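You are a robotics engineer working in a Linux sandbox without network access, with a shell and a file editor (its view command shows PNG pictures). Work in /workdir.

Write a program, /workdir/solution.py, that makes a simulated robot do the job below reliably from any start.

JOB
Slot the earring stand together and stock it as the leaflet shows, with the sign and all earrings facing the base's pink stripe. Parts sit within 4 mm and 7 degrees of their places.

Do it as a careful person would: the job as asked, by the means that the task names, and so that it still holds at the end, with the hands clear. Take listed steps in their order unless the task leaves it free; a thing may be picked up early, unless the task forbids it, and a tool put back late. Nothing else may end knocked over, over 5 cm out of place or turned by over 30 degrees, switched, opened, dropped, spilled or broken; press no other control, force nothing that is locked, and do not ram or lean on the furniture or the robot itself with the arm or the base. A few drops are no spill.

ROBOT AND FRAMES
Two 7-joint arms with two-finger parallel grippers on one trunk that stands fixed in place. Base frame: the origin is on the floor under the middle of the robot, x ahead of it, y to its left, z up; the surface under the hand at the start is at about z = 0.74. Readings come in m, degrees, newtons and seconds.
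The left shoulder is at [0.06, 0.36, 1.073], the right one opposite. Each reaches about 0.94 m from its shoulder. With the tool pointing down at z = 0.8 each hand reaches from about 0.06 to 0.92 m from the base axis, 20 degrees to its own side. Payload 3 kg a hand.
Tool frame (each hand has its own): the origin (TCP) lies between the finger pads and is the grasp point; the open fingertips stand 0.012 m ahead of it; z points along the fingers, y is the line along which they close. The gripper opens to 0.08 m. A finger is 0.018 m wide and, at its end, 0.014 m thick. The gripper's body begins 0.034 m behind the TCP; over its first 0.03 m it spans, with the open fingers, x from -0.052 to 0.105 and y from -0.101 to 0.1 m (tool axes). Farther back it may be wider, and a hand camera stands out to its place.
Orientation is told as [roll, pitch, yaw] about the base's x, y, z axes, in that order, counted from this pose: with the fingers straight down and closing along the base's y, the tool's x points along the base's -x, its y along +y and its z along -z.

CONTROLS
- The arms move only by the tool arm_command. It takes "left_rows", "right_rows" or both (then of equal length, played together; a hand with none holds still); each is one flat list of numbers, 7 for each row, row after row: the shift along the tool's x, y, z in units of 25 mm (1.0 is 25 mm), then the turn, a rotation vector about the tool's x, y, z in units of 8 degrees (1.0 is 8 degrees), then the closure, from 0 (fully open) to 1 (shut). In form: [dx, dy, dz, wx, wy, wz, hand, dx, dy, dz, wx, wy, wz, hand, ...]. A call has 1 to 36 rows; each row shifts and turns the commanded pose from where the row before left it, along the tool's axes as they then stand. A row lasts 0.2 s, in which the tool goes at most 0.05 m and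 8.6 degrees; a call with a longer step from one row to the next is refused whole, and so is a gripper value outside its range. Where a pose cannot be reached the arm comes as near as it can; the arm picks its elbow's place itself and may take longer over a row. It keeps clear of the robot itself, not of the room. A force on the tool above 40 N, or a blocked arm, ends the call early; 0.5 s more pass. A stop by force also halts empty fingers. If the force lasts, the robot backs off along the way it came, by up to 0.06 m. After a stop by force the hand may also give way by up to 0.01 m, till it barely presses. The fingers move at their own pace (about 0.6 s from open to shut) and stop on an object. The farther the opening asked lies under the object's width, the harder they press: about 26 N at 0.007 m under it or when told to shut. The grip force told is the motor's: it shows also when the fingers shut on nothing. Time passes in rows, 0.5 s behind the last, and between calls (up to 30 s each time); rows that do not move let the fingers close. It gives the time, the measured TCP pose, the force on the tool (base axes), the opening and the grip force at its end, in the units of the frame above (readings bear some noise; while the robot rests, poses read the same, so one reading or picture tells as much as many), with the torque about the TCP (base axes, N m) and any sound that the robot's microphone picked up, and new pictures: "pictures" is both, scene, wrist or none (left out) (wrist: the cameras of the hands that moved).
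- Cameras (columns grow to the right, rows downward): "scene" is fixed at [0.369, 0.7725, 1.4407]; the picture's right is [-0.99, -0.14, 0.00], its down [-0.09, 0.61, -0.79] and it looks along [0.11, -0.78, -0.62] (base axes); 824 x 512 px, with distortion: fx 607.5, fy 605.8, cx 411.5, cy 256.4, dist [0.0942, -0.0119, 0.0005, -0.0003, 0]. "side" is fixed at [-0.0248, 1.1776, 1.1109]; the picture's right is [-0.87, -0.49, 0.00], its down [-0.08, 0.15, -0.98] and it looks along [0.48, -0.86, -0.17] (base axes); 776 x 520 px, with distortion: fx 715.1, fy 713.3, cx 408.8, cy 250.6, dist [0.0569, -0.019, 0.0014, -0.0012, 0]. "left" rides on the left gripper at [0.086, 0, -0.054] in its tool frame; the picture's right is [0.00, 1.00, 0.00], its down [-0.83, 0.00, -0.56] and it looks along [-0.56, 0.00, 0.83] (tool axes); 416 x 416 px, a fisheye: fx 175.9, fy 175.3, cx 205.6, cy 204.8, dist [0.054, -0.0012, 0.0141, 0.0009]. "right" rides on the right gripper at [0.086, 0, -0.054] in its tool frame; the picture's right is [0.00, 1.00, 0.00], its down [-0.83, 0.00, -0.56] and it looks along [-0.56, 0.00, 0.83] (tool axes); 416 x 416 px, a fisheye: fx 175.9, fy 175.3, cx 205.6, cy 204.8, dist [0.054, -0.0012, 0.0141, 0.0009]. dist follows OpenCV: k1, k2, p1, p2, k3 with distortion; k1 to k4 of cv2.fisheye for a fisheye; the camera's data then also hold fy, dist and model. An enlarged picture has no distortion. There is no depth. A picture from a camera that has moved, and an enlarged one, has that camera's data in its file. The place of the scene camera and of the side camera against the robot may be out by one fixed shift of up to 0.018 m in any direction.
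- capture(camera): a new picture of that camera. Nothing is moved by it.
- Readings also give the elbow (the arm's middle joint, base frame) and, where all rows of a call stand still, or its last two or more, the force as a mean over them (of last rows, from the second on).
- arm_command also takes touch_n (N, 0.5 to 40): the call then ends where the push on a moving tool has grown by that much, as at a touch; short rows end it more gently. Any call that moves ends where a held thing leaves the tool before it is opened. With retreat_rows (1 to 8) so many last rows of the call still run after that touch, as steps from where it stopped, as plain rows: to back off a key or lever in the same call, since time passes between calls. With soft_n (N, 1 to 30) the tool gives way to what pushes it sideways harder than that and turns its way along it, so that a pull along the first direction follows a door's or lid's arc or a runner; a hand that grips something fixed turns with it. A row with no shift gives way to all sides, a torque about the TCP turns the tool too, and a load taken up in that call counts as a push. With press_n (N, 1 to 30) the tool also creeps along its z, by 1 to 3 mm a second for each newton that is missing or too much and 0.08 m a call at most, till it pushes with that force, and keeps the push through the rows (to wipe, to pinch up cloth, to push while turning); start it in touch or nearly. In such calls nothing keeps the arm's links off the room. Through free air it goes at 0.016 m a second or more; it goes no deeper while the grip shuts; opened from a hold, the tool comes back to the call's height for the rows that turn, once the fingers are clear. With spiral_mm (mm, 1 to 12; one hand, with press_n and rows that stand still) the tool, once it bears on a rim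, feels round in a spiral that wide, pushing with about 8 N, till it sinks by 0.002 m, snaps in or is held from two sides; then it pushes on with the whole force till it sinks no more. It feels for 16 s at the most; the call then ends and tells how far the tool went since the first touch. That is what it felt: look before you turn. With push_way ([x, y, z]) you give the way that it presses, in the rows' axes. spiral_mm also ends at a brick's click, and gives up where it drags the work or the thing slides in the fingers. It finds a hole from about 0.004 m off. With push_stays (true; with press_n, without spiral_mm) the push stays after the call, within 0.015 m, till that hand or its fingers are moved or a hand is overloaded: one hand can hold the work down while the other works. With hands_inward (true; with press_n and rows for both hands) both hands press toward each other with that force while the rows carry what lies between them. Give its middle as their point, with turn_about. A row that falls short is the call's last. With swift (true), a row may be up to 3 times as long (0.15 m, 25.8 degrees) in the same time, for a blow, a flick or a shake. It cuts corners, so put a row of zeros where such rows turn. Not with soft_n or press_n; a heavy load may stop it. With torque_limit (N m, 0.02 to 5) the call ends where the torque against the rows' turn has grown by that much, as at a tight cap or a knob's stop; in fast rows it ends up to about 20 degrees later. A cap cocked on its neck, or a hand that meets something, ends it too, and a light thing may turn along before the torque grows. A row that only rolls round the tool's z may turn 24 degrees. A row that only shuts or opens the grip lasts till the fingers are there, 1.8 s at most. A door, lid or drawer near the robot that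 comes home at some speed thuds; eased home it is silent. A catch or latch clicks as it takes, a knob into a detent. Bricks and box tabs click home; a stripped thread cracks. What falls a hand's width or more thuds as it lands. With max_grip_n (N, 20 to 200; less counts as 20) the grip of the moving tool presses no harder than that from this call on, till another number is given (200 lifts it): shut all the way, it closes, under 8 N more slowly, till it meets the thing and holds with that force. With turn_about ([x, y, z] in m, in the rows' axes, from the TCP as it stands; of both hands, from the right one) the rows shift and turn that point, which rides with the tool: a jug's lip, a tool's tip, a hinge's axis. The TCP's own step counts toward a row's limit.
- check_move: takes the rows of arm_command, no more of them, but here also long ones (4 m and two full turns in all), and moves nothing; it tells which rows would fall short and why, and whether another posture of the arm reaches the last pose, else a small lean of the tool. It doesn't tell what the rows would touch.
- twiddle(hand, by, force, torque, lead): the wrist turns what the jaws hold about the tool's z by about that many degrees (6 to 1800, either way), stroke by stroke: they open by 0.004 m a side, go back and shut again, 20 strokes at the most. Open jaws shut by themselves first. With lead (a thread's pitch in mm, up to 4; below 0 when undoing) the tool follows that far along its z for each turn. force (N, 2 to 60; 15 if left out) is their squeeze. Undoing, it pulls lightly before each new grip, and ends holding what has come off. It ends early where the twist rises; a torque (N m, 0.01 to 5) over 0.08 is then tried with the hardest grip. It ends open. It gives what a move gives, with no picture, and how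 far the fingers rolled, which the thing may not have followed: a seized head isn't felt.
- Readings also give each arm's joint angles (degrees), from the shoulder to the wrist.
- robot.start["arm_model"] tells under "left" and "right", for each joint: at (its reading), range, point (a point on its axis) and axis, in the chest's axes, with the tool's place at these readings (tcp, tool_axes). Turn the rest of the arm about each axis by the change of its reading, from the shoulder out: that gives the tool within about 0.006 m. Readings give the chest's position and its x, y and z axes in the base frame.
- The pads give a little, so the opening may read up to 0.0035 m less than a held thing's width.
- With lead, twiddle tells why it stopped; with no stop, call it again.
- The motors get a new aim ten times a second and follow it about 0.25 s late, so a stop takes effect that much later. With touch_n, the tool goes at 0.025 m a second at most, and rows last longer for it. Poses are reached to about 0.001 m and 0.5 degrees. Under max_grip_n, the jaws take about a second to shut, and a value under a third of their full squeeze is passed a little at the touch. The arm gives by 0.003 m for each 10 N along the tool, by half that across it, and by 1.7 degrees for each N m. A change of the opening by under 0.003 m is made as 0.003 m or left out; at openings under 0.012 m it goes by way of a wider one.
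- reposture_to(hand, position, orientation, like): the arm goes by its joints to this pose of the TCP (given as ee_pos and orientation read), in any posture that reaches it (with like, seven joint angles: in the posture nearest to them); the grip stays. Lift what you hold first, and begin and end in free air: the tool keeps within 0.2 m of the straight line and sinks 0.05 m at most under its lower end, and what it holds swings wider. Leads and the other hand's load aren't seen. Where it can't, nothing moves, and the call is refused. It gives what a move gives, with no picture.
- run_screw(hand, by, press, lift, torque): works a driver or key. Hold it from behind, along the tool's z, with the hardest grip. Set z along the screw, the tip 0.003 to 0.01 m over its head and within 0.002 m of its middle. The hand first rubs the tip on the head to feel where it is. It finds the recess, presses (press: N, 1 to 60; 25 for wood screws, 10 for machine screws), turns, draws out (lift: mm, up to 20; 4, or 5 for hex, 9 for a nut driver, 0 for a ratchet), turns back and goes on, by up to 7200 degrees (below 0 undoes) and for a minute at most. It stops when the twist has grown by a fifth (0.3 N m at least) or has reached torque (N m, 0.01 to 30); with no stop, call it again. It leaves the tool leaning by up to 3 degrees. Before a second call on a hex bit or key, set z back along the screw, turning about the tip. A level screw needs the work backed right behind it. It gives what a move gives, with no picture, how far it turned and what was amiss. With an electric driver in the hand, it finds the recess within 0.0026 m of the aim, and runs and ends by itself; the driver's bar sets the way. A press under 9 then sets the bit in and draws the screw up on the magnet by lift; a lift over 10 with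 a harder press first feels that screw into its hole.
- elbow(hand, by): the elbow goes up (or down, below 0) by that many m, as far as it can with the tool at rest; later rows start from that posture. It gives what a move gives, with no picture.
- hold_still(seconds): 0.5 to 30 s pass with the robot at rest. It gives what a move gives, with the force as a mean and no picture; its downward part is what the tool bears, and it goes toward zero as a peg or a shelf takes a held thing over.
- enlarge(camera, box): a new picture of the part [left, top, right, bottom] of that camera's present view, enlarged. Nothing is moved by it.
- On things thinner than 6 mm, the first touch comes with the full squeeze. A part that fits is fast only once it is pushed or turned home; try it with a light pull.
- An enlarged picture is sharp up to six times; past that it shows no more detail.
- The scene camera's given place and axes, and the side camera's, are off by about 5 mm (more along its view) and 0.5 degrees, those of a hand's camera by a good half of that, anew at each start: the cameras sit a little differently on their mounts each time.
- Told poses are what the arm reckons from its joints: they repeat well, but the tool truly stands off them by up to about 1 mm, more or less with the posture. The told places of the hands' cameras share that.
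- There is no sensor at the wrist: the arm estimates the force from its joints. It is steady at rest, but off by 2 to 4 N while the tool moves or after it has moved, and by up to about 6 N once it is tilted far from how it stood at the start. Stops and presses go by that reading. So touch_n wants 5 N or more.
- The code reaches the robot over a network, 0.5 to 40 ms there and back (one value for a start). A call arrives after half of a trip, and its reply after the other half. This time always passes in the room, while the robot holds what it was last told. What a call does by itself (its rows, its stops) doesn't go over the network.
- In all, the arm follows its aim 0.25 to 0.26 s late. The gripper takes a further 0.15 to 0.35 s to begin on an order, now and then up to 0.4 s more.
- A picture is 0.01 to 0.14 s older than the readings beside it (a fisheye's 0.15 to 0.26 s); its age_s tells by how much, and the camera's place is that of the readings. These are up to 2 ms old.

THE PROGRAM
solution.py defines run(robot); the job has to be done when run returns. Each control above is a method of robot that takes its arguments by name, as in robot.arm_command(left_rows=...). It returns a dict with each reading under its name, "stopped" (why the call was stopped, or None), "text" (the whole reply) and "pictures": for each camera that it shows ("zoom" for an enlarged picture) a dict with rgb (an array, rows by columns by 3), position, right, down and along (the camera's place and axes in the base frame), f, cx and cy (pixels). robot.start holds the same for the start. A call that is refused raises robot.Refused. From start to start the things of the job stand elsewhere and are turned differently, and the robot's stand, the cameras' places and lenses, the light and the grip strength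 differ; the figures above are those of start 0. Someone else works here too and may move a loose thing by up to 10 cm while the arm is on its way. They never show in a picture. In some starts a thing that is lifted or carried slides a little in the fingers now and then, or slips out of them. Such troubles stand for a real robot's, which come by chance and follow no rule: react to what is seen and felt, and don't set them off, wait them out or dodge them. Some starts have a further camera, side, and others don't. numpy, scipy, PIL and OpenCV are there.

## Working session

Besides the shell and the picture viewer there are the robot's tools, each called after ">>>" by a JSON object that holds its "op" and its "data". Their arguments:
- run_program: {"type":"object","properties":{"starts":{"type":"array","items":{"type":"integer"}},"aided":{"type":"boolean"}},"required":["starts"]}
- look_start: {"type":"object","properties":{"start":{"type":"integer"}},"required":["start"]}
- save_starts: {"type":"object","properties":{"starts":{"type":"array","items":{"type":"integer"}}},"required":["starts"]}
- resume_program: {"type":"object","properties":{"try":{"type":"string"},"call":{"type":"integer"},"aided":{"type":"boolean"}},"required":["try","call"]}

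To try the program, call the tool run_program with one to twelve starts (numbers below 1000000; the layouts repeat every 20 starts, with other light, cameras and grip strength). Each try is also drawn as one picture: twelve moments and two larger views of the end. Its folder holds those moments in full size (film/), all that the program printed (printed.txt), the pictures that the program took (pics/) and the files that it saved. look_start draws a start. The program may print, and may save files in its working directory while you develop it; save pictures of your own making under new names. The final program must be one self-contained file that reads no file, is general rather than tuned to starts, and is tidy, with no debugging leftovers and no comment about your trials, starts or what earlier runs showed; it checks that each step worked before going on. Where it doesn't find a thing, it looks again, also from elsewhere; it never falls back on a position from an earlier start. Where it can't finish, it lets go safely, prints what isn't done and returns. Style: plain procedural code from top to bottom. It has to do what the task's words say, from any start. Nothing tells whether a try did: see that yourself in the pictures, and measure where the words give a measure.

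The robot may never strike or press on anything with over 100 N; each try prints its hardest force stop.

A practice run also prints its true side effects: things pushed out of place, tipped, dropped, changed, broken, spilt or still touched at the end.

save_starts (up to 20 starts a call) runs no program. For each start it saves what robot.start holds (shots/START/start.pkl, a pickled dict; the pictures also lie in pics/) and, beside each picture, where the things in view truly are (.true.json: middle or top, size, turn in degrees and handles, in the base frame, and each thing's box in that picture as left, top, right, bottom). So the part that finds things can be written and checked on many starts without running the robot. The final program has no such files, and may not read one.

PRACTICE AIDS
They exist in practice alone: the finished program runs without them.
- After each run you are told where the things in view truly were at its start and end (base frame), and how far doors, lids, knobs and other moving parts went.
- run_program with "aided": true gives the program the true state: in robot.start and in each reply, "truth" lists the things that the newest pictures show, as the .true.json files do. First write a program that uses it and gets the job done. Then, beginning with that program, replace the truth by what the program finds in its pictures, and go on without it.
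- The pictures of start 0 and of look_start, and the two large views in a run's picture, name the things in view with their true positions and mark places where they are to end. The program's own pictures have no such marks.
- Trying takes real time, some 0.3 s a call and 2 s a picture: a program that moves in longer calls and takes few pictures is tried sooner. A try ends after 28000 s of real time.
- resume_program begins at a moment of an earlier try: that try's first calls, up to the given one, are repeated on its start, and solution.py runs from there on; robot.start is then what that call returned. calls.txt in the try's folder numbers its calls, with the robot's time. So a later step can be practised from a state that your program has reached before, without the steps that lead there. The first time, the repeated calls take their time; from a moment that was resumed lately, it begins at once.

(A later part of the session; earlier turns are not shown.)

View /workdir/my/a.png

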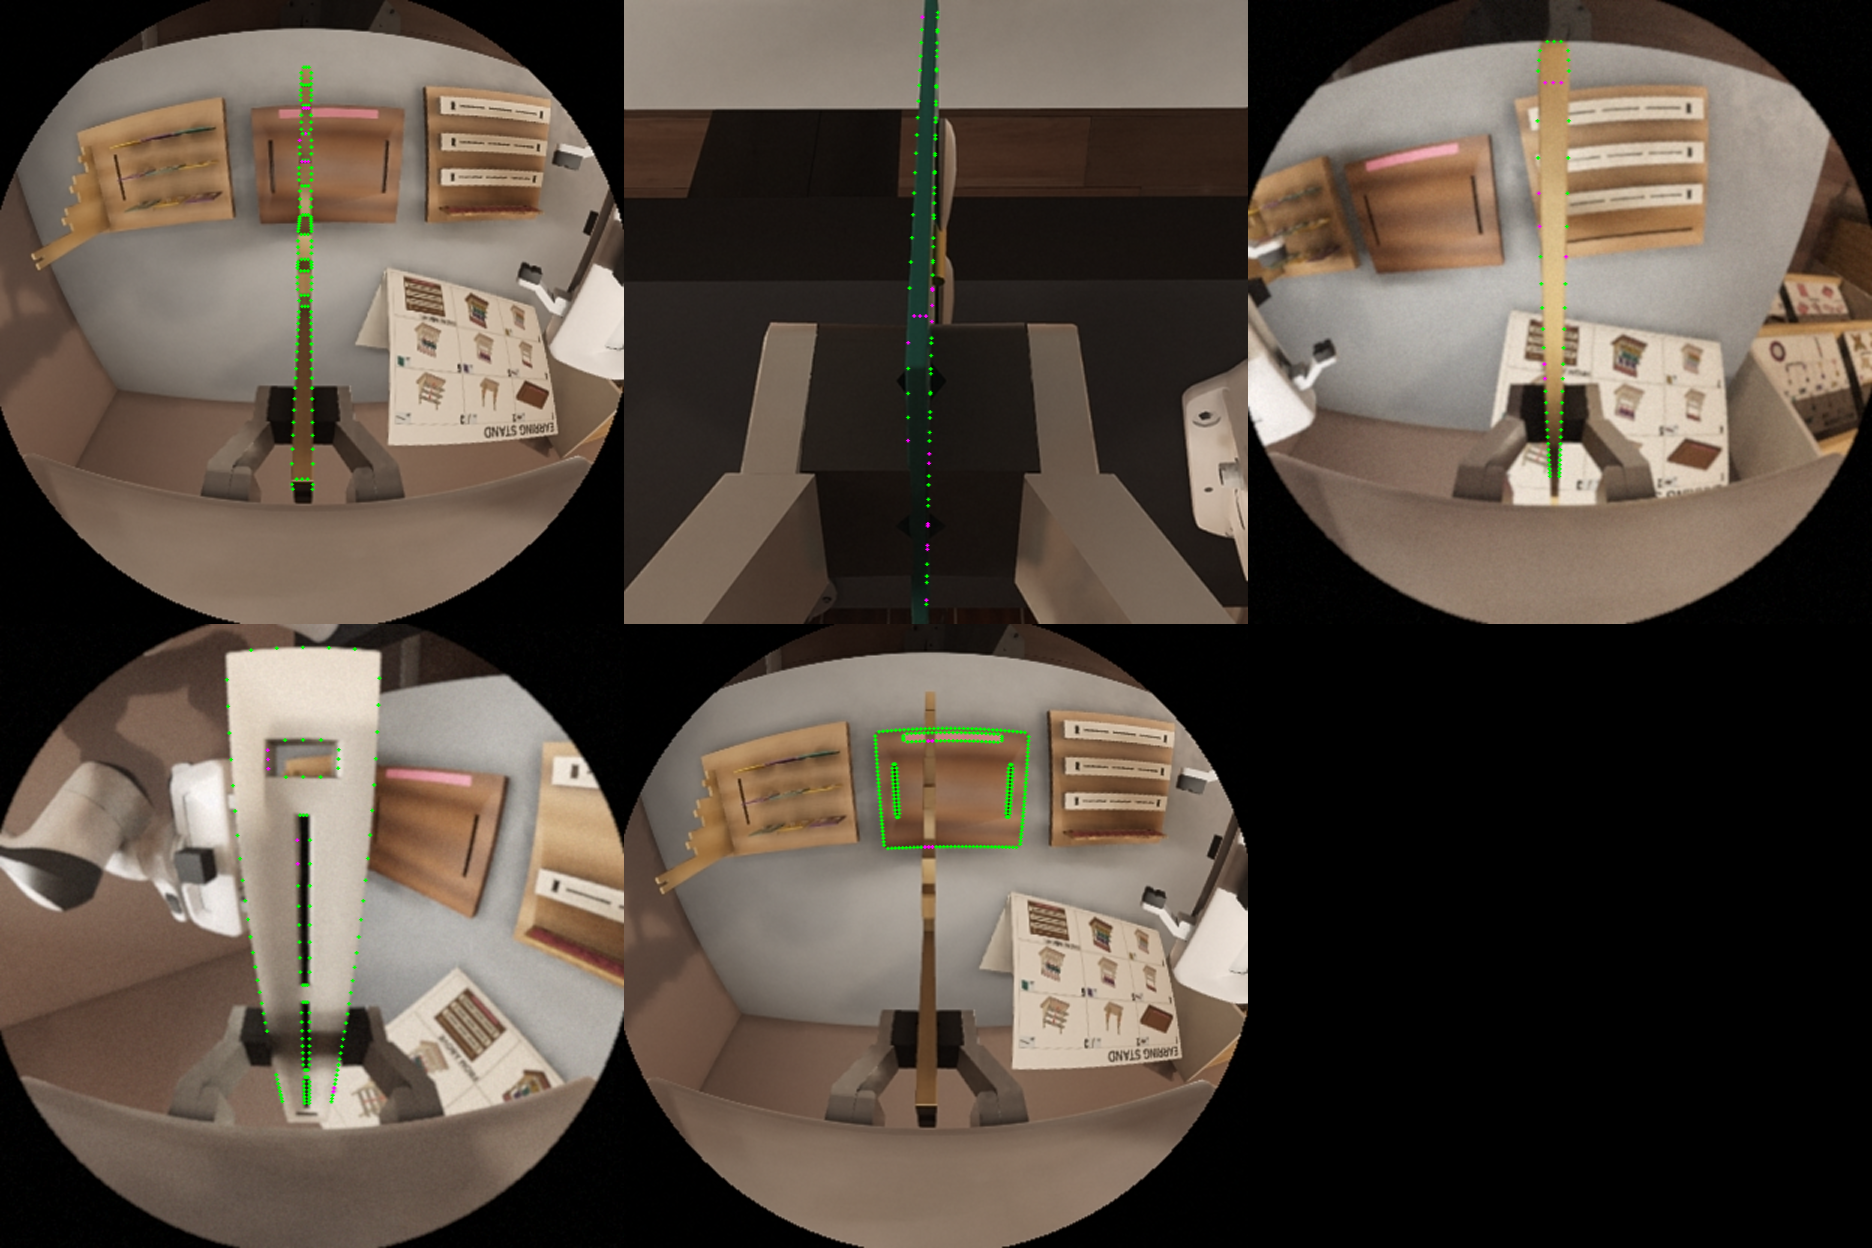

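```bash
cd /workdir && ls -la . src my runs
```

```text
.:
total 44
drwxr-xr-x  8 agent agent 4096 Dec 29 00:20 .
drwxr-xr-x 22 root  root  4096 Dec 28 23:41 ..
drwxr-xr-x  2 agent agent 4096 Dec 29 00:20 my
drwxr-xr-x  2 agent agent 4096 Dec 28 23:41 pics
drwxr-xr-x  7 agent agent 4096 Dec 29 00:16 runs
drwxr-xr-x 22 agent agent 4096 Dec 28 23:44 shots
-rw-r--r--  1 agent agent 5309 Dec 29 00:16 solution.py
drwxr-xr-x  2 agent agent 4096 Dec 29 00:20 src
drwxr-xr-x  3 agent agent 4096 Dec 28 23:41 start0

my:
total 12332
drwxr-xr-x 2 agent agent    4096 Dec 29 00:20 .
drwxr-xr-x 8 agent agent    4096 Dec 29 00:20 ..
-rw-r--r-- 1 agent agent 2250314 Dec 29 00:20 a.png
-rw-r--r-- 1 agent agent 1260570 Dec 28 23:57 b.png
-rw-r--r-- 1 agent agent 1923624 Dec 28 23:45 c.png
-rw-r--r-- 1 agent agent    2956 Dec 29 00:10 core.py
-rw-r--r-- 1 agent agent    1132 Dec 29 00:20 dv.py
-rw-r--r-- 1 agent agent    1253 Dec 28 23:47 e1.py
-rw-r--r-- 1 agent agent    2024 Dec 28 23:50 e2.py
-rw-r--r-- 1 agent agent    4134 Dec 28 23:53 e3.py
-rw-r--r-- 1 agent agent    2458 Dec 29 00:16 e4.py
-rw-r--r-- 1 agent agent    2851 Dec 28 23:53 explib.py
-rw-r--r-- 1 agent agent    1802 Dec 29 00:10 m1.py
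-rw-r--r-- 1 agent agent    1338 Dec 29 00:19 m2.py
-rw-r--r-- 1 agent agent     554 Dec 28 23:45 mont.py
-rw-r--r-- 1 agent agent    1706 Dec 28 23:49 rect.py
-rw-r--r-- 1 agent agent 3199497 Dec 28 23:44 scenes0.png
-rw-r--r-- 1 agent agent  751076 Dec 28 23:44 scenes18.png
-rw-r--r-- 1 agent agent 3162663 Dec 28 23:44 scenes9.png
-rw-r--r-- 1 agent agent    1111 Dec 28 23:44 summ.py
-rw-r--r-- 1 agent agent    1478 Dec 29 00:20 t1.py

runs:
total 28
drwxr-xr-x 7 agent agent 4096 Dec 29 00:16 .
drwxr-xr-x 8 agent agent 4096 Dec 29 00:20 ..
drwxr-xr-x 4 agent agent 4096 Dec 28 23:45 002_start6
drwxr-xr-x 4 agent agent 4096 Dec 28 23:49 003_start0
drwxr-xr-x 4 agent agent 4096 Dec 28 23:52 004_start0
drwxr-xr-x 4 agent agent 4096 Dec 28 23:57 005_start0
drwxr-xr-x 4 agent agent 4096 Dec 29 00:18 006_start0

src:
total 24
drwxr-xr-x 2 agent agent 4096 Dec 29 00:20 .
drwxr-xr-x 8 agent agent 4096 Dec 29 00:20 ..
-rw-r--r-- 1 agent agent 4988 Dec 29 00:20 a_base.py
-rw-r--r-- 1 agent agent 7511 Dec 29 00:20 b_fit.py
```

```bash
cd /workdir && cat src/a_base.py src/b_fit.py
```

```text
"""Slot the earring stand together and stock it in the order of its leaflet.

Lengths are in mm and angles in degrees; a pose is a 4 x 4 matrix in the robot's base frame.
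The stand's frame lies in the middle of the base's top, with y pointing away from the pink stripe.
"""
import cv2
import numpy as np
from scipy.ndimage import gaussian_filter1d
from scipy.optimize import least_squares
from scipy.spatial.transform import Rotation

inv = np.linalg.inv
norm = np.linalg.norm
state = {}


class Trouble(Exception):
    """A step did not work out."""


# ---------------------------------------------------------------- poses

def frame(x=0.0, y=0.0, z=0.0, rx=0.0, ry=0.0, rz=0.0):
    """The pose with this shift and rotation vector."""
    pose = np.eye(4)
    pose[:3, :3] = Rotation.from_rotvec([rx, ry, rz], degrees=True).as_matrix()
    pose[:3, 3] = x, y, z
    return pose


def six(pose):
    """The shift and rotation vector of a pose."""
    return np.r_[pose[:3, 3], Rotation.from_matrix(pose[:3, :3]).as_rotvec(degrees=True)]


def apply(pose, points):
    return np.asarray(points, float) @ pose[:3, :3].T + pose[:3, 3]


def wrap(angle):
    return (angle + 180) % 360 - 180


def yaw_of(pose):
    """The turn of a pose about the vertical, read from its y axis."""
    return np.degrees(np.arctan2(-pose[0, 1], pose[1, 1]))


def lean_of(pose):
    return np.degrees(np.arccos(np.clip(pose[2, 2], -1, 1)))


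def raised(pose, height):
    return frame(z=height) @ pose


def blend(first, last, share):
    return first @ frame(*six(inv(first) @ last) * share)


DOWN = frame(ry=180)


# ---------------------------------------------------------------- shapes of the parts and of the hand

def ring(points):
    return [(points[i - 1], points[i]) for i in range(len(points))]


def oblong(x0, x1, y0, y1, z):
    return ring([(x0, y0, z), (x1, y0, z), (x1, y1, z), (x0, y1, z)])


def block_edges(x0, x1, y0, y1, z0, z1):
    uprights = [((x, y, z0), (x, y, z1)) for x in (x0, x1) for y in (y0, y1)]
    return oblong(x0, x1, y0, y1, z1) + oblong(x0, x1, y0, y1, z0) + uprights


def plate_edges(outline, thickness, axis):
    """The edges of a plate that is cut to an outline and is thin along the given axis."""
    faces = [[np.insert(np.array(p, float), axis, way * thickness / 2) for p in outline] for way in (-1, 1)]
    return ring(faces[0]) + ring(faces[1]) + list(zip(*faces))


def shape(edges, blocks, step):
    """Points along the edges, with their directions, and the blocks (x0, x1, y0, y1, z0, z1) that fill the shape."""
    points, ways = [], []
    for a, b in np.array(edges, float):
        length = norm(b - a)
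        count = max(3, int(length / step))
        points += [a + (b - a) * (k + 1) / (count + 1) for k in range(count)]
        ways += [(b - a) / length] * count
    return {'points': np.array(points), 'ways': np.array(ways), 'blocks': np.array(blocks, float)}


TABLE = 740.0
SIDE_X = 85.0
TIERS = ((-46.0, 20.0), (-2.0, 55.0), (40.0, 90.0))
COLUMNS = (0.0, -52.0, 52.0)
POST_Y, POST_TOP = 72.0, 175.0

BASE = shape(
    oblong(-110, 110, -90, 90, 0) + oblong(-110, 110, -90, 90, -20) + oblong(-70, 70, -84, -72, 0.1)
    + oblong(-88.15, -81.85, -40.3, 40.3, -0.2) + oblong(81.85, 88.15, -40.3, 40.3, -0.2),
    [(-110, 110, -90, 90, -20, -0.3)], 6)

SIDE_OUTLINE = [(-66, 0), (-66, 20), (-52, 20), (-52, 32), (-40, 32), (-40, 20), (-22, 20), (-22, 55), (-8, 55),
                (-8, 67), (4, 67), (4, 55), (22, 55), (22, 90), (34, 90), (34, 102), (46, 102), (46, 90), (60, 90),
                (60, 175), (84, 175), (84, 0), (40, 0), (40, -12), (-40, -12), (-40, 0)]
SIDE = shape(
    plate_edges(SIDE_OUTLINE, 6, 0),
    [(-3, 3, -40, 40, -12, 1), (-3, 3, -66, 84, 0, 20), (-3, 3, -22, 84, 0, 55), (-3, 3, 22, 84, 0, 90),
     (-3, 3, 60, 84, 0, 175)] + [(-3, 3, y - 6, y + 6, z - 1, z + 12) for y, z in TIERS], 5)

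RAIL = shape(
    block_edges(-105, 105, -13, 13, -15, 0)
    + [edge for x in (-SIDE_X, SIDE_X) for edge in oblong(x - 3.4, x + 3.4, -6.3, 6.3, -0.4)]
    + [edge for x in COLUMNS for edge in oblong(x - 22.35, x + 22.35, -1.25, 1.25, -0.4)],
    [(-105, 105, -13, 13, -15, -0.5)], 5)

SIGN = shape(
    plate_edges([(-100, 0), (-100, 44), (-92, 52), (92, 52), (100, 44), (100, 0), (88.5, 0), (88.5, 15), (81.5, 15),
                 (81.5, 0), (-81.5, 0), (-81.5, 15), (-88.5, 15), (-88.5, 0)], 4, 1),
    [(-100, 100, -2, 2, 0, 44), (-92, 92, -2, 2, 0, 52)], 5)

CARD = shape(block_edges(-22, 22, -0.9, 0.9, 0, 58), [(-22, 22, -0.9, 0.9, 0, 58)], 3)

HAND_BODY = [(-26, 26, -88, 88, -110, -34), (-26, 26, -102, 102, -110, -44), (-57, -26, -17, 17, -88, -41),
             (-48, 48, -48, 48, -220, -100)]
HAND_CAMERA = [(74, 112, -14, 14, -87, -45), (26, 80, -7, 7, -101, -66)]


def finger_blocks(gap):
    half = gap / 2
    return [(-9.5, 9.5, half, half + 14.5, -10, 12), (-9.5, 9.5, -half - 14.5, -half, -10, 12),
            (-11, 11, half + 4, half + 26, -34, -9), (-11, 11, -half - 26, -half - 4, -34, -9)]


# ---------------------------------------------------------------- fitting shapes to pictures

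def pixels(picture, points):
    """Where points, given in the camera's axes, show in its picture."""
    x, y, z = points[..., 0], points[..., 1], points[..., 2]
    if picture.get('model') == 'fisheye':
        radius = np.maximum(np.hypot(x, y), 1e-9)
        angle = np.arctan2(radius, z)
        scale = angle * np.polyval(np.r_[picture['dist'][::-1], 1], angle ** 2) / radius
    else:
        scale = 1 / np.maximum(z, 1e-3)
    return np.stack([picture['cx'] + picture['f'] * scale * x,
                     picture['cy'] + picture.get('fy', picture['f']) * scale * y], -1)


def project(view, points):
    return pixels(view['picture'], apply(inv(view['place']), points))


def in_picture(view, spots, border=4):
    picture = view['picture']
    height, width = picture['rgb'].shape[:2]
    inside = np.all((spots > border) & (spots < np.array([width, height]) - 1 - border), axis=-1)
    if picture.get('model') == 'fisheye':
        inside &= norm(spots - [picture['cx'], picture['cy']], axis=-1) < width / 2 - border - 4
    return inside


def hidden(eye, points, solids, grow):
    """Which points lie behind one of the solids (pose, blocks), each grown by so much."""
    behind = np.zeros(len(points), bool)
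    for pose, blocks in solids:
        blocks = np.asarray(blocks, float)
        start = apply(inv(pose), eye)
        rays = (apply(inv(pose), points) - start)[:, None] + 1e-9
        low, high = (blocks[:, 0::2] - grow - start) / rays, (blocks[:, 1::2] + grow - start) / rays
        enter, leave = np.minimum(low, high).max(2), np.maximum(low, high).min(2)
        behind |= ((enter < leave) & (enter < 1) & (leave > 0)).any(1)
    return behind


def edge_candidates(picture, spots, normals, reach):
    """Offsets along the normals at which the picture has an edge, and how distinct each is (0 to 1)."""
    offsets = np.arange(-reach - 3, reach + 3.01, 0.5)
    along = normals[:, ::-1] * [-1, 1]
    image = picture['rgb'].astype(np.float32)
    colour = 0
    for aside in (-1.0, 0.0, 1.0):
        at = ((spots + aside * along)[:, None] + offsets[:, None] * normals[:, None]).astype(np.float32)
        colour = colour + cv2.remap(image, at[..., 0], at[..., 1], cv2.INTER_CUBIC, borderMode=cv2.BORDER_REPLICATE)
    slope = norm(gaussian_filter1d(colour * 2 / 3, 1.5, axis=1, order=1), axis=2)[:, 5:-5]
    before, middle, after = slope[:, :-2], slope[:, 1:-1], slope[:, 2:]
    strength = np.where((middle > before) & (middle >= after), middle ** 2 / (middle ** 2 + 5.0 ** 2), 0)
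    place = offsets[6:-6] + 0.25 * (before - after) / np.minimum(before - 2 * middle + after, -1e-6)
    best = np.argsort(-strength, axis=1)[:, :2 + int(reach // 5)]
    strength = np.take_along_axis(strength, best, 1)
    return np.where(strength > 0.1, np.take_along_axis(place, best, 1), 1e3), strength


def edge_evidence(view, model, pose, pivot, spread, solids):
    """For the model's edge points in sight: their pixels, normals, motion per unit of spread, and nearby edges."""
    points, ways = apply(pose, model['points']), model['ways'] @ pose[:3, :3].T
    eye = view['place'][:3, 3]
    spots = project(view, points)
    along = project(view, points + 0.01 * ways) - spots
    seen = in_picture(view, spots) & (norm(np.cross(ways, points - eye), axis=1) > 0.25 * norm(points - eye, axis=1))
    seen &= ~hidden(eye, points, [(pose, model['blocks'])], -0.03) & ~hidden(eye, points, view['solids'] + solids, 0)
    if not seen.any():
        return None
    points, spots = points[seen], spots[seen]
    normals = along[seen][:, ::-1] * [1, -1] / norm(along[seen], axis=1)[:, None]
    motion = np.stack([((project(view, apply(pivot @ frame(*step) @ inv(pivot), points)) - spots) * normals).sum(1)
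                       for step in np.diag(spread) * 0.01], 1) * 100
    reach = int(np.clip(2.5 * np.percentile(norm(motion, axis=1), 90), 3, 40))
    offsets, strength = edge_candidates(view['picture'], spots, normals, reach)
    spare = ((0, 0), (0, 10 - offsets.shape[1]))
    return {'points': model['points'][seen], 'spots': spots, 'normals': normals, 'motion': motion,
            'offsets': np.pad(offsets, spare, constant_values=1e3), 'strength': np.pad(strength, spare)}


def matches(evidence, moves, tolerance):
    """For each trial move: each point's best edge offset, and how well it agrees."""
    miss = evidence['offsets'] - (moves @ evidence['motion'].T)[..., None].astype(np.float32)
    agreement = evidence['strength'] * np.maximum(1 - (miss / tolerance) ** 2, 0) ** 2
    best = agreement.argmax(2)
    return evidence['offsets'][np.arange(best.shape[1]), best], agreement.max(2)


def fit(views, model, pose, spread, solids=(), pivot=None):
    """The pose at which the model's edges best match the views, and the share of them that match.

    spread holds the uncertainty of the given pose along and about the axes of the pivot (by default its own).
    """
    pivot = pose if pivot is None else pivot
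    spread = np.asarray(spread, float)
    chance = np.random.default_rng(0)
    move, fitted = np.zeros(6), pose
    for stage in range(3):
        parts = [edge_evidence(view, model, fitted, pivot, spread, list(solids)) for view in views]
        if sum(len(part['spots']) for part in parts if part) < 12:
            return {'pose': pose, 'support': 0.0, 'marks': []}
        evidence = {key: np.concatenate([part[key] for part in parts if part]) for key in ('motion', 'offsets', 'strength')}
        used = (evidence['strength'] > 0).any(0)
        used[0] = True
        for key in ('offsets', 'strength'):
            evidence[key] = evidence[key][:, used].astype(np.float32)
        motion = evidence['motion']
        if stage == 0:
            trials = chance.normal(size=(800, 6)) * chance.uniform(0.2, 1.3, (800, 1))
            coarse = np.clip(np.median(norm(motion, axis=1)) / 2, 3, 10)
            trials = trials[np.argsort(-matches(evidence, trials, coarse)[1].sum(1))[:40]]
            tolerances = np.geomspace(coarse, 1.5, 7)
        elif stage == 1:
            loose = np.linalg.cholesky(inv(motion.T @ motion / 25 ** 2 + np.eye(6)))
            trials = chance.normal(size=(40, 6)) @ loose.T
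            tolerances = np.geomspace(4, 1.5, 6)
        else:
            trials, tolerances = np.zeros((0, 6)), [1.5, 1.2, 1.2]
        trials = np.r_[trials, np.zeros((1, 6))]
        for tolerance in tolerances:
            offsets, weights = matches(evidence, trials, tolerance)
            weighted = weights[:, None] * motion.T * (2 / tolerance) ** 2
            pull = weighted @ np.where(weights > 0, offsets, 0)[..., None] - move[:, None]
            trials = np.linalg.solve(weighted @ motion + np.eye(6), pull)[..., 0]
        offsets, weights = matches(evidence, trials, 1.5)
        best = np.argmax(weights.sum(1) - 0.5 * ((trials + move) ** 2).sum(1))
        move = move + trials[best]
        fitted = pivot @ frame(*move * spread) @ inv(pivot) @ pose
    marks, first = [], 0
    for view, part in zip(views, parts):
        if part:
            rows = slice(first, first + len(part['spots']))
            good = weights[best, rows] > 0.3
            found = part['spots'] + offsets[best, rows, None] * part['normals']
            marks.append((view, part['points'][good], found[good], part['normals'][good]))
            first = rows.stop
    return {'pose': fitted, 'support': float(weights[best].mean()), 'marks': marks}
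```

```bash
cd /workdir && cat my/explib.py my/dv.py my/t1.py my/core.py my/m1.py my/rect.py my/mont.py
```

```text
import numpy as np, pickle, time
from scipy.spatial.transform import Rotation as Rot
R0=np.diag([-1.,1,-1])
S={}
LOG=[];CMD={}
def rz(a): return Rot.from_euler('z',a,degrees=True).as_matrix()
def ori(rpy): return Rot.from_euler('xyz',rpy,degrees=True).as_matrix()@R0
def upd(r):
    for k,v in r.items():
        if k not in('pictures','text'): S[k]=v
    return r
def pose(h): return np.array(S[h+'_ee_pos']),ori(S[h+'_orientation'])
GRIP={'left':0.,'right':0.}
def rows_to(p0,Ra,p1,Rb,grip,step=0.04,n=None):
    rv=Rot.from_matrix(Ra.T@Rb).as_rotvec()
    n=n or max(1,int(np.ceil(max(np.linalg.norm(p1-p0)/step,np.degrees(np.linalg.norm(rv))/8))))
    rows=[];R=Ra
    for i in range(n):
        rows+=list(R.T@(p1-p0)/n/0.025)+list(np.degrees(rv)/n/8)+[grip]
        R=R@Rot.from_rotvec(rv/n).as_matrix()
    return [float(x) for x in rows]
def go(robot,h,p,rpy,step=0.04,**kw):
    p0,Ra=CMD.get(h) or pose(h)
    rows=rows_to(p0,Ra,np.array(p,float),ori(rpy),GRIP[h],step)
    CMD[h]=(np.array(p,float),ori(rpy))
    for i in range(0,len(rows),252):
        r=upd(robot.arm_command(**{h+'_rows':rows[i:i+252]},**kw))
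    if r['stopped']: CMD.pop(h)
    print('go',h,np.round(p,4),rpy,'->',S[h+'_ee_pos'],S[h+'_orientation'],'F',S[h+'_contact_force'],'gap',S[h+'_finger_gap'],r['stopped'],S['time'],S[h+'_joint angles'])
    return r
def grip(robot,h,gap,**kw):
    GRIP[h]=float(np.clip(1-gap/0.08,0,1))
    r=upd(robot.arm_command(**{h+'_rows':[0,0,0,0,0,0,GRIP[h]]},**kw))
    print('grip',h,gap,S[h+'_finger_gap'],S[h+'_gripper_force'],'F',S[h+'_contact_force'],S[h+'_ee_pos'],S['time'])
    return r
CAM={}
def fish(c,P):
    R=np.array([c['right'],c['down'],c['along']]); X=(np.atleast_2d(P)-c['position'])@R.T
    r=np.hypot(X[:,0],X[:,1]); th=np.arctan2(r,X[:,2]); k=c['dist']
    if c['model']=='fisheye': d=th*(1+k[0]*th**2+k[1]*th**4+k[2]*th**6+k[3]*th**8)/np.maximum(r,1e-12)
    else:
        q=(r/X[:,2])**2; d=(1+k[0]*q+k[1]*q*q)/X[:,2]
    return np.c_[c['cx']+c['f']*d*X[:,0],c['cy']+c['fy']*d*X[:,1]]
def keep(tag,cam,p):
    LOG.append(dict(tag=tag,cam=cam,pic=p,S={k:v for k,v in S.items() if k!='arm_model'}))
def cap(robot,cam,tag=''):
    r=robot.capture(camera=cam); p=r['pictures'][cam]; CAM[cam]=p; keep(tag,cam,p); return p
def zoom(robot,cam,P,half,tag=''):
    u,v=fish(CAM[cam],P)[0]; H,W=CAM[cam]['rgb'].shape[:2]
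    box=[int(max(0,u-half)),int(max(0,v-half)),int(min(W,u+half)),int(min(H,v+half))]
    r=robot.enlarge(camera=cam,box=box); p=r['pictures']['zoom']; keep(tag,cam,p)
    print('zoom',cam,tag,box,p['f'],p['cx'],p['cy'],p['rgb'].shape); return p
def dump(): pickle.dump(LOG,open('log.pkl','wb'))
def things(robot):
    t=robot.start['truth']; return t

def st(robot,h,t=0.5):
    r=upd(robot.hold_still(seconds=t)); print('   hold',S[h+'_ee_pos'],S[h+'_orientation'],S[h+'_contact_force'],S['time'])
import sys,pickle,time,glob,os
src=''.join(open(f).read() for f in sorted(glob.glob('/workdir/src/*.py')))
exec(compile(src,'sol','exec'))
np.set_printoptions(precision=2,suppress=True,linewidth=180)
def told(p):
    T=np.eye(4); T[:3,:3]=Rotation.from_matrix(np.c_[p['right'],p['down'],p['along']]).as_matrix(); T[:3,3]=np.array(p['position'])*1000; return T
def draw(view,model,pose,solids=(),marks=None,sc=2):
    im=cv2.resize(view['picture']['rgb'][...,::-1].copy(),None,fx=sc,fy=sc,interpolation=cv2.INTER_CUBIC)
    e=edge_evidence(view,model,pose,pose,np.ones(6)*0.01,list(solids))
    if e is not None:
        _,w=matches(e,np.zeros((1,6)),1.5)
        for s,k in zip(e['spots'],w[0]):
            cv2.circle(im,tuple(np.round(((s+0.5)*sc-0.5)*16).astype(int).tolist()),20,(0,255,0) if k>0.3 else (255,0,255),-1,cv2.LINE_AA,4)
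    return im
def tile(ims,n,path='/workdir/my/a.png'):
    H=max(i.shape[0] for i in ims); W=max(i.shape[1] for i in ims); rows=(len(ims)+n-1)//n
    m=np.zeros((H*rows,W*n,3),np.uint8)
    for k,i in enumerate(ims): m[k//n*H:k//n*H+i.shape[0],k%n*W:k%n*W+i.shape[1]]=i
    cv2.imwrite(path,m)
exec(open('/workdir/my/dv.py').read())
K=frame(1.252,-1.374,0.443,-0.111,0.166,-0.089)
def V(l):
    h=l['cam']; s=l['S']; T=np.eye(4); T[:3,:3]=Rotation.from_euler('xyz',s[h+'_orientation'],degrees=True).as_matrix()@DOWN[:3,:3]; T[:3,3]=np.array(s[h+'_ee_pos'])*1000
    return {'picture':l['pic'],'place':told(l['pic'])@(K if h=='right' else np.eye(4)),'tool':T,'solids':[(T,HAND_BODY+finger_blocks(s[h+'_finger_gap']*1000))]}
L=pickle.load(open('runs/005_start0/log.pkl','rb'))
rng=np.random.default_rng(1); ims=[]
def test(name,idx,model,inhand,spread):
    vs=[V(L[i]) for i in idx]; T=vs[0]['tool']
    for k in range(5):
        t=time.time(); r=fit(vs,model,T@frame(*rng.normal(size=6)*spread*(k>0))@inhand,spread,pivot=T)
        print(name,six(inv(T)@r['pose']@inv(inhand)),round(r['support'],2),round(time.time()-t,2))
    ims.append(draw(vs[-1],model,r['pose'],sc=1.5))
sp=np.array([3,.5,3,.5,3,.5])
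test('side',[1],SIDE,inv(frame(0,72,147.6,rz=90)@DOWN),sp)
test('card',[9,10],CARD,inv(frame(0,0,52.7,rz=180)@DOWN),sp)
test('sign',[15],SIGN,inv(frame(0,0,39.5)@DOWN),sp*[1,3,1,1,1,1])
test('rail',[21],RAIL,inv(frame(0,0,-.5)@DOWN),sp*[1,3,1,1,1,1])
v=V(L[1])
for k in range(4):
    s=np.array([5,5,.5,.1,.1,2]); B=frame(489,-88,760,0,0,-88); t=time.time(); r=fit([v],BASE,B@frame(*rng.normal(size=6)*s),s); print('base',six(inv(B)@r['pose']),r['support'],time.time()-t)
ims.append(draw(v,BASE,r['pose'],sc=1.5))
v=V(L[2]); B=frame(368,175,769,0,0,-82)
tile(ims,3)
import numpy as np, cv2
from scipy.spatial.transform import Rotation
from scipy.optimize import least_squares
from scipy.ndimage import gaussian_filter1d

def frame(x=0., y=0., z=0., rx=0., ry=0., rz=0.):
    T = np.eye(4)
    T[:3, :3] = Rotation.from_rotvec([rx, ry, rz], degrees=True).as_matrix()
    T[:3, 3] = x, y, z
    return T
def six(T):
    return np.r_[T[:3, 3], Rotation.from_matrix(T[:3, :3]).as_rotvec(degrees=True)]
inv = np.linalg.inv
def apply(T, P):
    return np.asarray(P, float) @ T[:3, :3].T + T[:3, 3]
def told_place(pic):
    T = np.eye(4)
    T[:3, :3] = Rotation.from_matrix(np.c_[pic['right'], pic['down'], pic['along']]).as_matrix()
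    T[:3, 3] = np.asarray(pic['position']) * 1000
    return T
def pixels(pic, X):
    x, y, z = X[..., 0], X[..., 1], X[..., 2]
    r = np.maximum(np.hypot(x, y), 1e-9)
    if pic.get('model') == 'fisheye':
        a = np.arctan2(r, z); k = pic['dist']; q = a * a
        s = a * (1 + q * (k[0] + q * (k[1] + q * (k[2] + q * k[3])))) / r
    else:
        s = 1 / np.maximum(z, 1e-3)
        if 'dist' in pic:
            q = np.minimum((r * s) ** 2, 2); k = pic['dist']; s = s * (1 + q * (k[0] + q * k[1]))
    return np.stack([pic['cx'] + pic['f'] * s * x, pic['cy'] + pic.get('fy', pic['f']) * s * y], -1)
def loop(points):
    return [(points[i - 1], points[i]) for i in range(len(points))]
def oblong(x0, x1, y0, y1, z):
    return loop([(x0, y0, z), (x1, y0, z), (x1, y1, z), (x0, y1, z)])
def samples(edges, step):
    P, D, I = [], [], []
    for k, (a, b) in enumerate(edges):
        a, b = np.array(a, float), np.array(b, float); L = np.linalg.norm(b - a)
        n = max(2, int(L / step))
        for t in (np.arange(n) + 1) / (n + 1):
            P.append(a + t * (b - a)); D.append((b - a) / L); I.append(k)
    return np.array(P), np.array(D), np.array(I)
def profiles(pic, uv, n, reach):
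    s = np.arange(-reach - 3, reach + 3.01, 0.5)
    t = np.c_[-n[:, 1], n[:, 0]]
    img = pic['rgb'].astype(np.float32)
    acc = 0
    for o in (-1.5, -0.5, 0.5, 1.5):
        q = (uv[:, None] + s[None, :, None] * n[:, None] + o * t[:, None]).astype(np.float32)
        acc = acc + cv2.remap(img, q[..., 0], q[..., 1], cv2.INTER_CUBIC, borderMode=cv2.BORDER_REPLICATE)
    g = np.linalg.norm(gaussian_filter1d(acc / 4, 1.4, axis=1, order=1), axis=2) * 2
    return s[6:-6], g[:, 6:-6]
def find(pic, C, P, D, reach):
    uv = pixels(pic, apply(C, P)); t = pixels(pic, apply(C, P + 0.1 * D)) - uv
    t /= np.linalg.norm(t, axis=1)[:, None] + 1e-12; n = np.c_[t[:, 1], -t[:, 0]]
    s, g = profiles(pic, uv, n, reach)
    k = np.clip(g.argmax(1), 1, len(s) - 2); i = np.arange(len(k))
    a, b, c = g[i, k - 1], g[i, k], g[i, k + 1]
    H, W = pic['rgb'].shape[:2]
    ok = (b > a) & (b > c) & (b > 3) & (uv[:, 0] > 4) & (uv[:, 0] < W - 5) & (uv[:, 1] > 4) & (uv[:, 1] < H - 5)
    off = s[k] + 0.25 * (a - c) / np.minimum(a - 2 * b + c, -1e-6)
    return uv + off[:, None] * n, n, ok, b
import sys,pickle; sys.path.insert(0,'my')
from core import *
np.set_printoptions(precision=3,suppress=True,linewidth=160)
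L=pickle.load(open('runs/003_start0/log.pkl','rb'))
def base(g):
    return oblong(-110,110,-90,90,0)+oblong(g[0]-g[1]/2,g[0]+g[1]/2,g[2],g[3],0)+oblong(-g[0]-g[1]/2,-g[0]+g[1]/2,g[2],g[3],0)+oblong(-g[4],g[4],g[5],g[6],0)
g0=np.array([85,6.5,-40.25,40.25,70,-83,-71])
P0,D0,I=samples(base(g0),4)
dP=np.array([samples(base(g0+1e-3*e),4)[0]-P0 for e in np.eye(len(g0))])/1e-3 if False else None
def pts(g):
    E=np.array(base(g)); E0=np.array(base(g0))
    t=np.linalg.norm(P0-E0[I,0],axis=1)/np.linalg.norm(E0[I,1]-E0[I,0],axis=1)
    return E[I,0]+t[:,None]*(E[I,1]-E[I,0])
B=frame(489,-88,760,0,0,-88)
for name,idx in (('zoom',[1,3,5,7]),('fish',[0,2,4,6])):
    pics=[L[i]['pic'] for i in idx]
    x=np.r_[np.zeros(6*4),g0]
    Cs=lambda x:[inv(told_place(p))@B@frame(*x[6*i:6*i+6]) for i,p in enumerate(pics)]
    for reach in (6,4,2,1.5,1.5):
        obs=[find(p,C,pts(x[24:]),D0,reach) for p,C in zip(pics,Cs(x))]
        def res(x): 
            P=pts(x[24:]); return np.concatenate([(((pixels(p,apply(C,P))-o[0])*o[1]).sum(1))[o[2]] for p,C,o in zip(pics,Cs(x),obs)])
        r=least_squares(res,x,loss='cauchy',f_scale=0.2*reach/1.5); x=r.x
    print(name,'geom',x[24:],'mad',np.median(abs(r.fun)),len(r.fun)); print(x[:24].reshape(4,6))
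    g=x[24:]
    def res2(y):
        P=pts(g); return np.r_[np.concatenate([(((pixels(p,apply(inv(told_place(p)@frame(*y[:6]))@B@frame(y[6],y[7],y[9],0,0,y[8]),P))-o[0])*o[1]).sum(1))[o[2]] for p,o in zip(pics,obs)]),y[9]*10]
    r=least_squares(res2,np.zeros(10),loss='cauchy',f_scale=0.5); print('joint',r.x,np.median(abs(r.fun)))
    K=frame(*r.x[:6])
    for p,C in zip(pics,Cs(x)): print('   ',six(inv(B)@told_place(p)@K@C))
import numpy as np, cv2, json, pickle
def loadpic(path):
    c=json.load(open(path+'.json')); c['rgb']=cv2.imread(path+'.png')[...,::-1]
    for k in('position','right','down','along'): c[k]=np.array(c[k])
    return c
def proj(c,P):
    R=np.array([c['right'],c['down'],c['along']]); X=(np.asarray(P).reshape(-1,3)-c['position'])@R.T
    r=np.hypot(X[:,0],X[:,1]); th=np.arctan2(r,X[:,2]); k=c.get('dist')
    if c.get('model')=='fisheye': d=th*(1+k[0]*th**2+k[1]*th**4+k[2]*th**6+k[3]*th**8)/np.maximum(r,1e-12)
    elif k is not None:
        q=(r/X[:,2])**2; d=(1+k[0]*q+k[1]*q*q)/X[:,2]
    else: d=1/X[:,2]
    return np.c_[c['cx']+c['f']*d*X[:,0],c['cy']+c.get('fy',c['f'])*d*X[:,1]]
def rect(c,o,a,b,ra,rb,res,grid=10):
    """plane picture: columns along a, rows along -b; ranges in mm"""
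    A=np.arange(ra[0],ra[1],res);B=np.arange(rb[1],rb[0],-res)
    P=np.array(o)+(A[None,:,None]*np.array(a)+B[:,None,None]*np.array(b))/1000
    uv=proj(c,P).reshape(len(B),len(A),2).astype(np.float32)
    im=cv2.remap(np.ascontiguousarray(c['rgb'][...,::-1]),uv[...,0],uv[...,1],cv2.INTER_CUBIC)
    if grid:
        ov=im.copy()
        for x in range(int(np.ceil(ra[0]/grid))*grid,int(ra[1]),grid):
            u=int(round((x-ra[0])/res)); cv2.line(ov,(u,0),(u,len(B)),(255,255,0),1); cv2.putText(im,str(x),(u+1,10),0,0.35,(0,255,0),1);cv2.putText(ov,str(x),(u+1,10),0,0.35,(0,255,0),1)
        for y in range(int(np.ceil(rb[0]/grid))*grid,int(rb[1]),grid):
            v=int(round((rb[1]-y)/res)); cv2.line(ov,(0,v),(len(A),v),(255,255,0),1); cv2.putText(im,str(y),(1,v-1),0,0.35,(0,255,0),1);cv2.putText(ov,str(y),(1,v-1),0,0.35,(0,255,0),1)
        im=cv2.addWeighted(im,0.75,ov,0.25,0)
    return im
import sys, cv2, numpy as np
out=sys.argv[1]; n=int(sys.argv[2]); sc=float(sys.argv[3]); fs=sys.argv[4:]
ims=[cv2.imread(f) for f in fs]
ims=[cv2.resize(i,None,fx=sc,fy=sc,interpolation=cv2.INTER_CUBIC if sc>1 else cv2.INTER_AREA) for i in ims]
H=max(i.shape[0] for i in ims); W=max(i.shape[1] for i in ims)
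rows=(len(ims)+n-1)//n
m=np.zeros((H*rows,W*n,3),np.uint8)
for k,i in enumerate(ims):
    m[k//n*H:k//n*H+i.shape[0],k%n*W:k%n*W+i.shape[1]]=i
    cv2.putText(m,fs[k].split('/')[-1][:-4],(k%n*W+3,k//n*H+14),0,0.45,(0,255,0),1)
cv2.imwrite(out,m)
```

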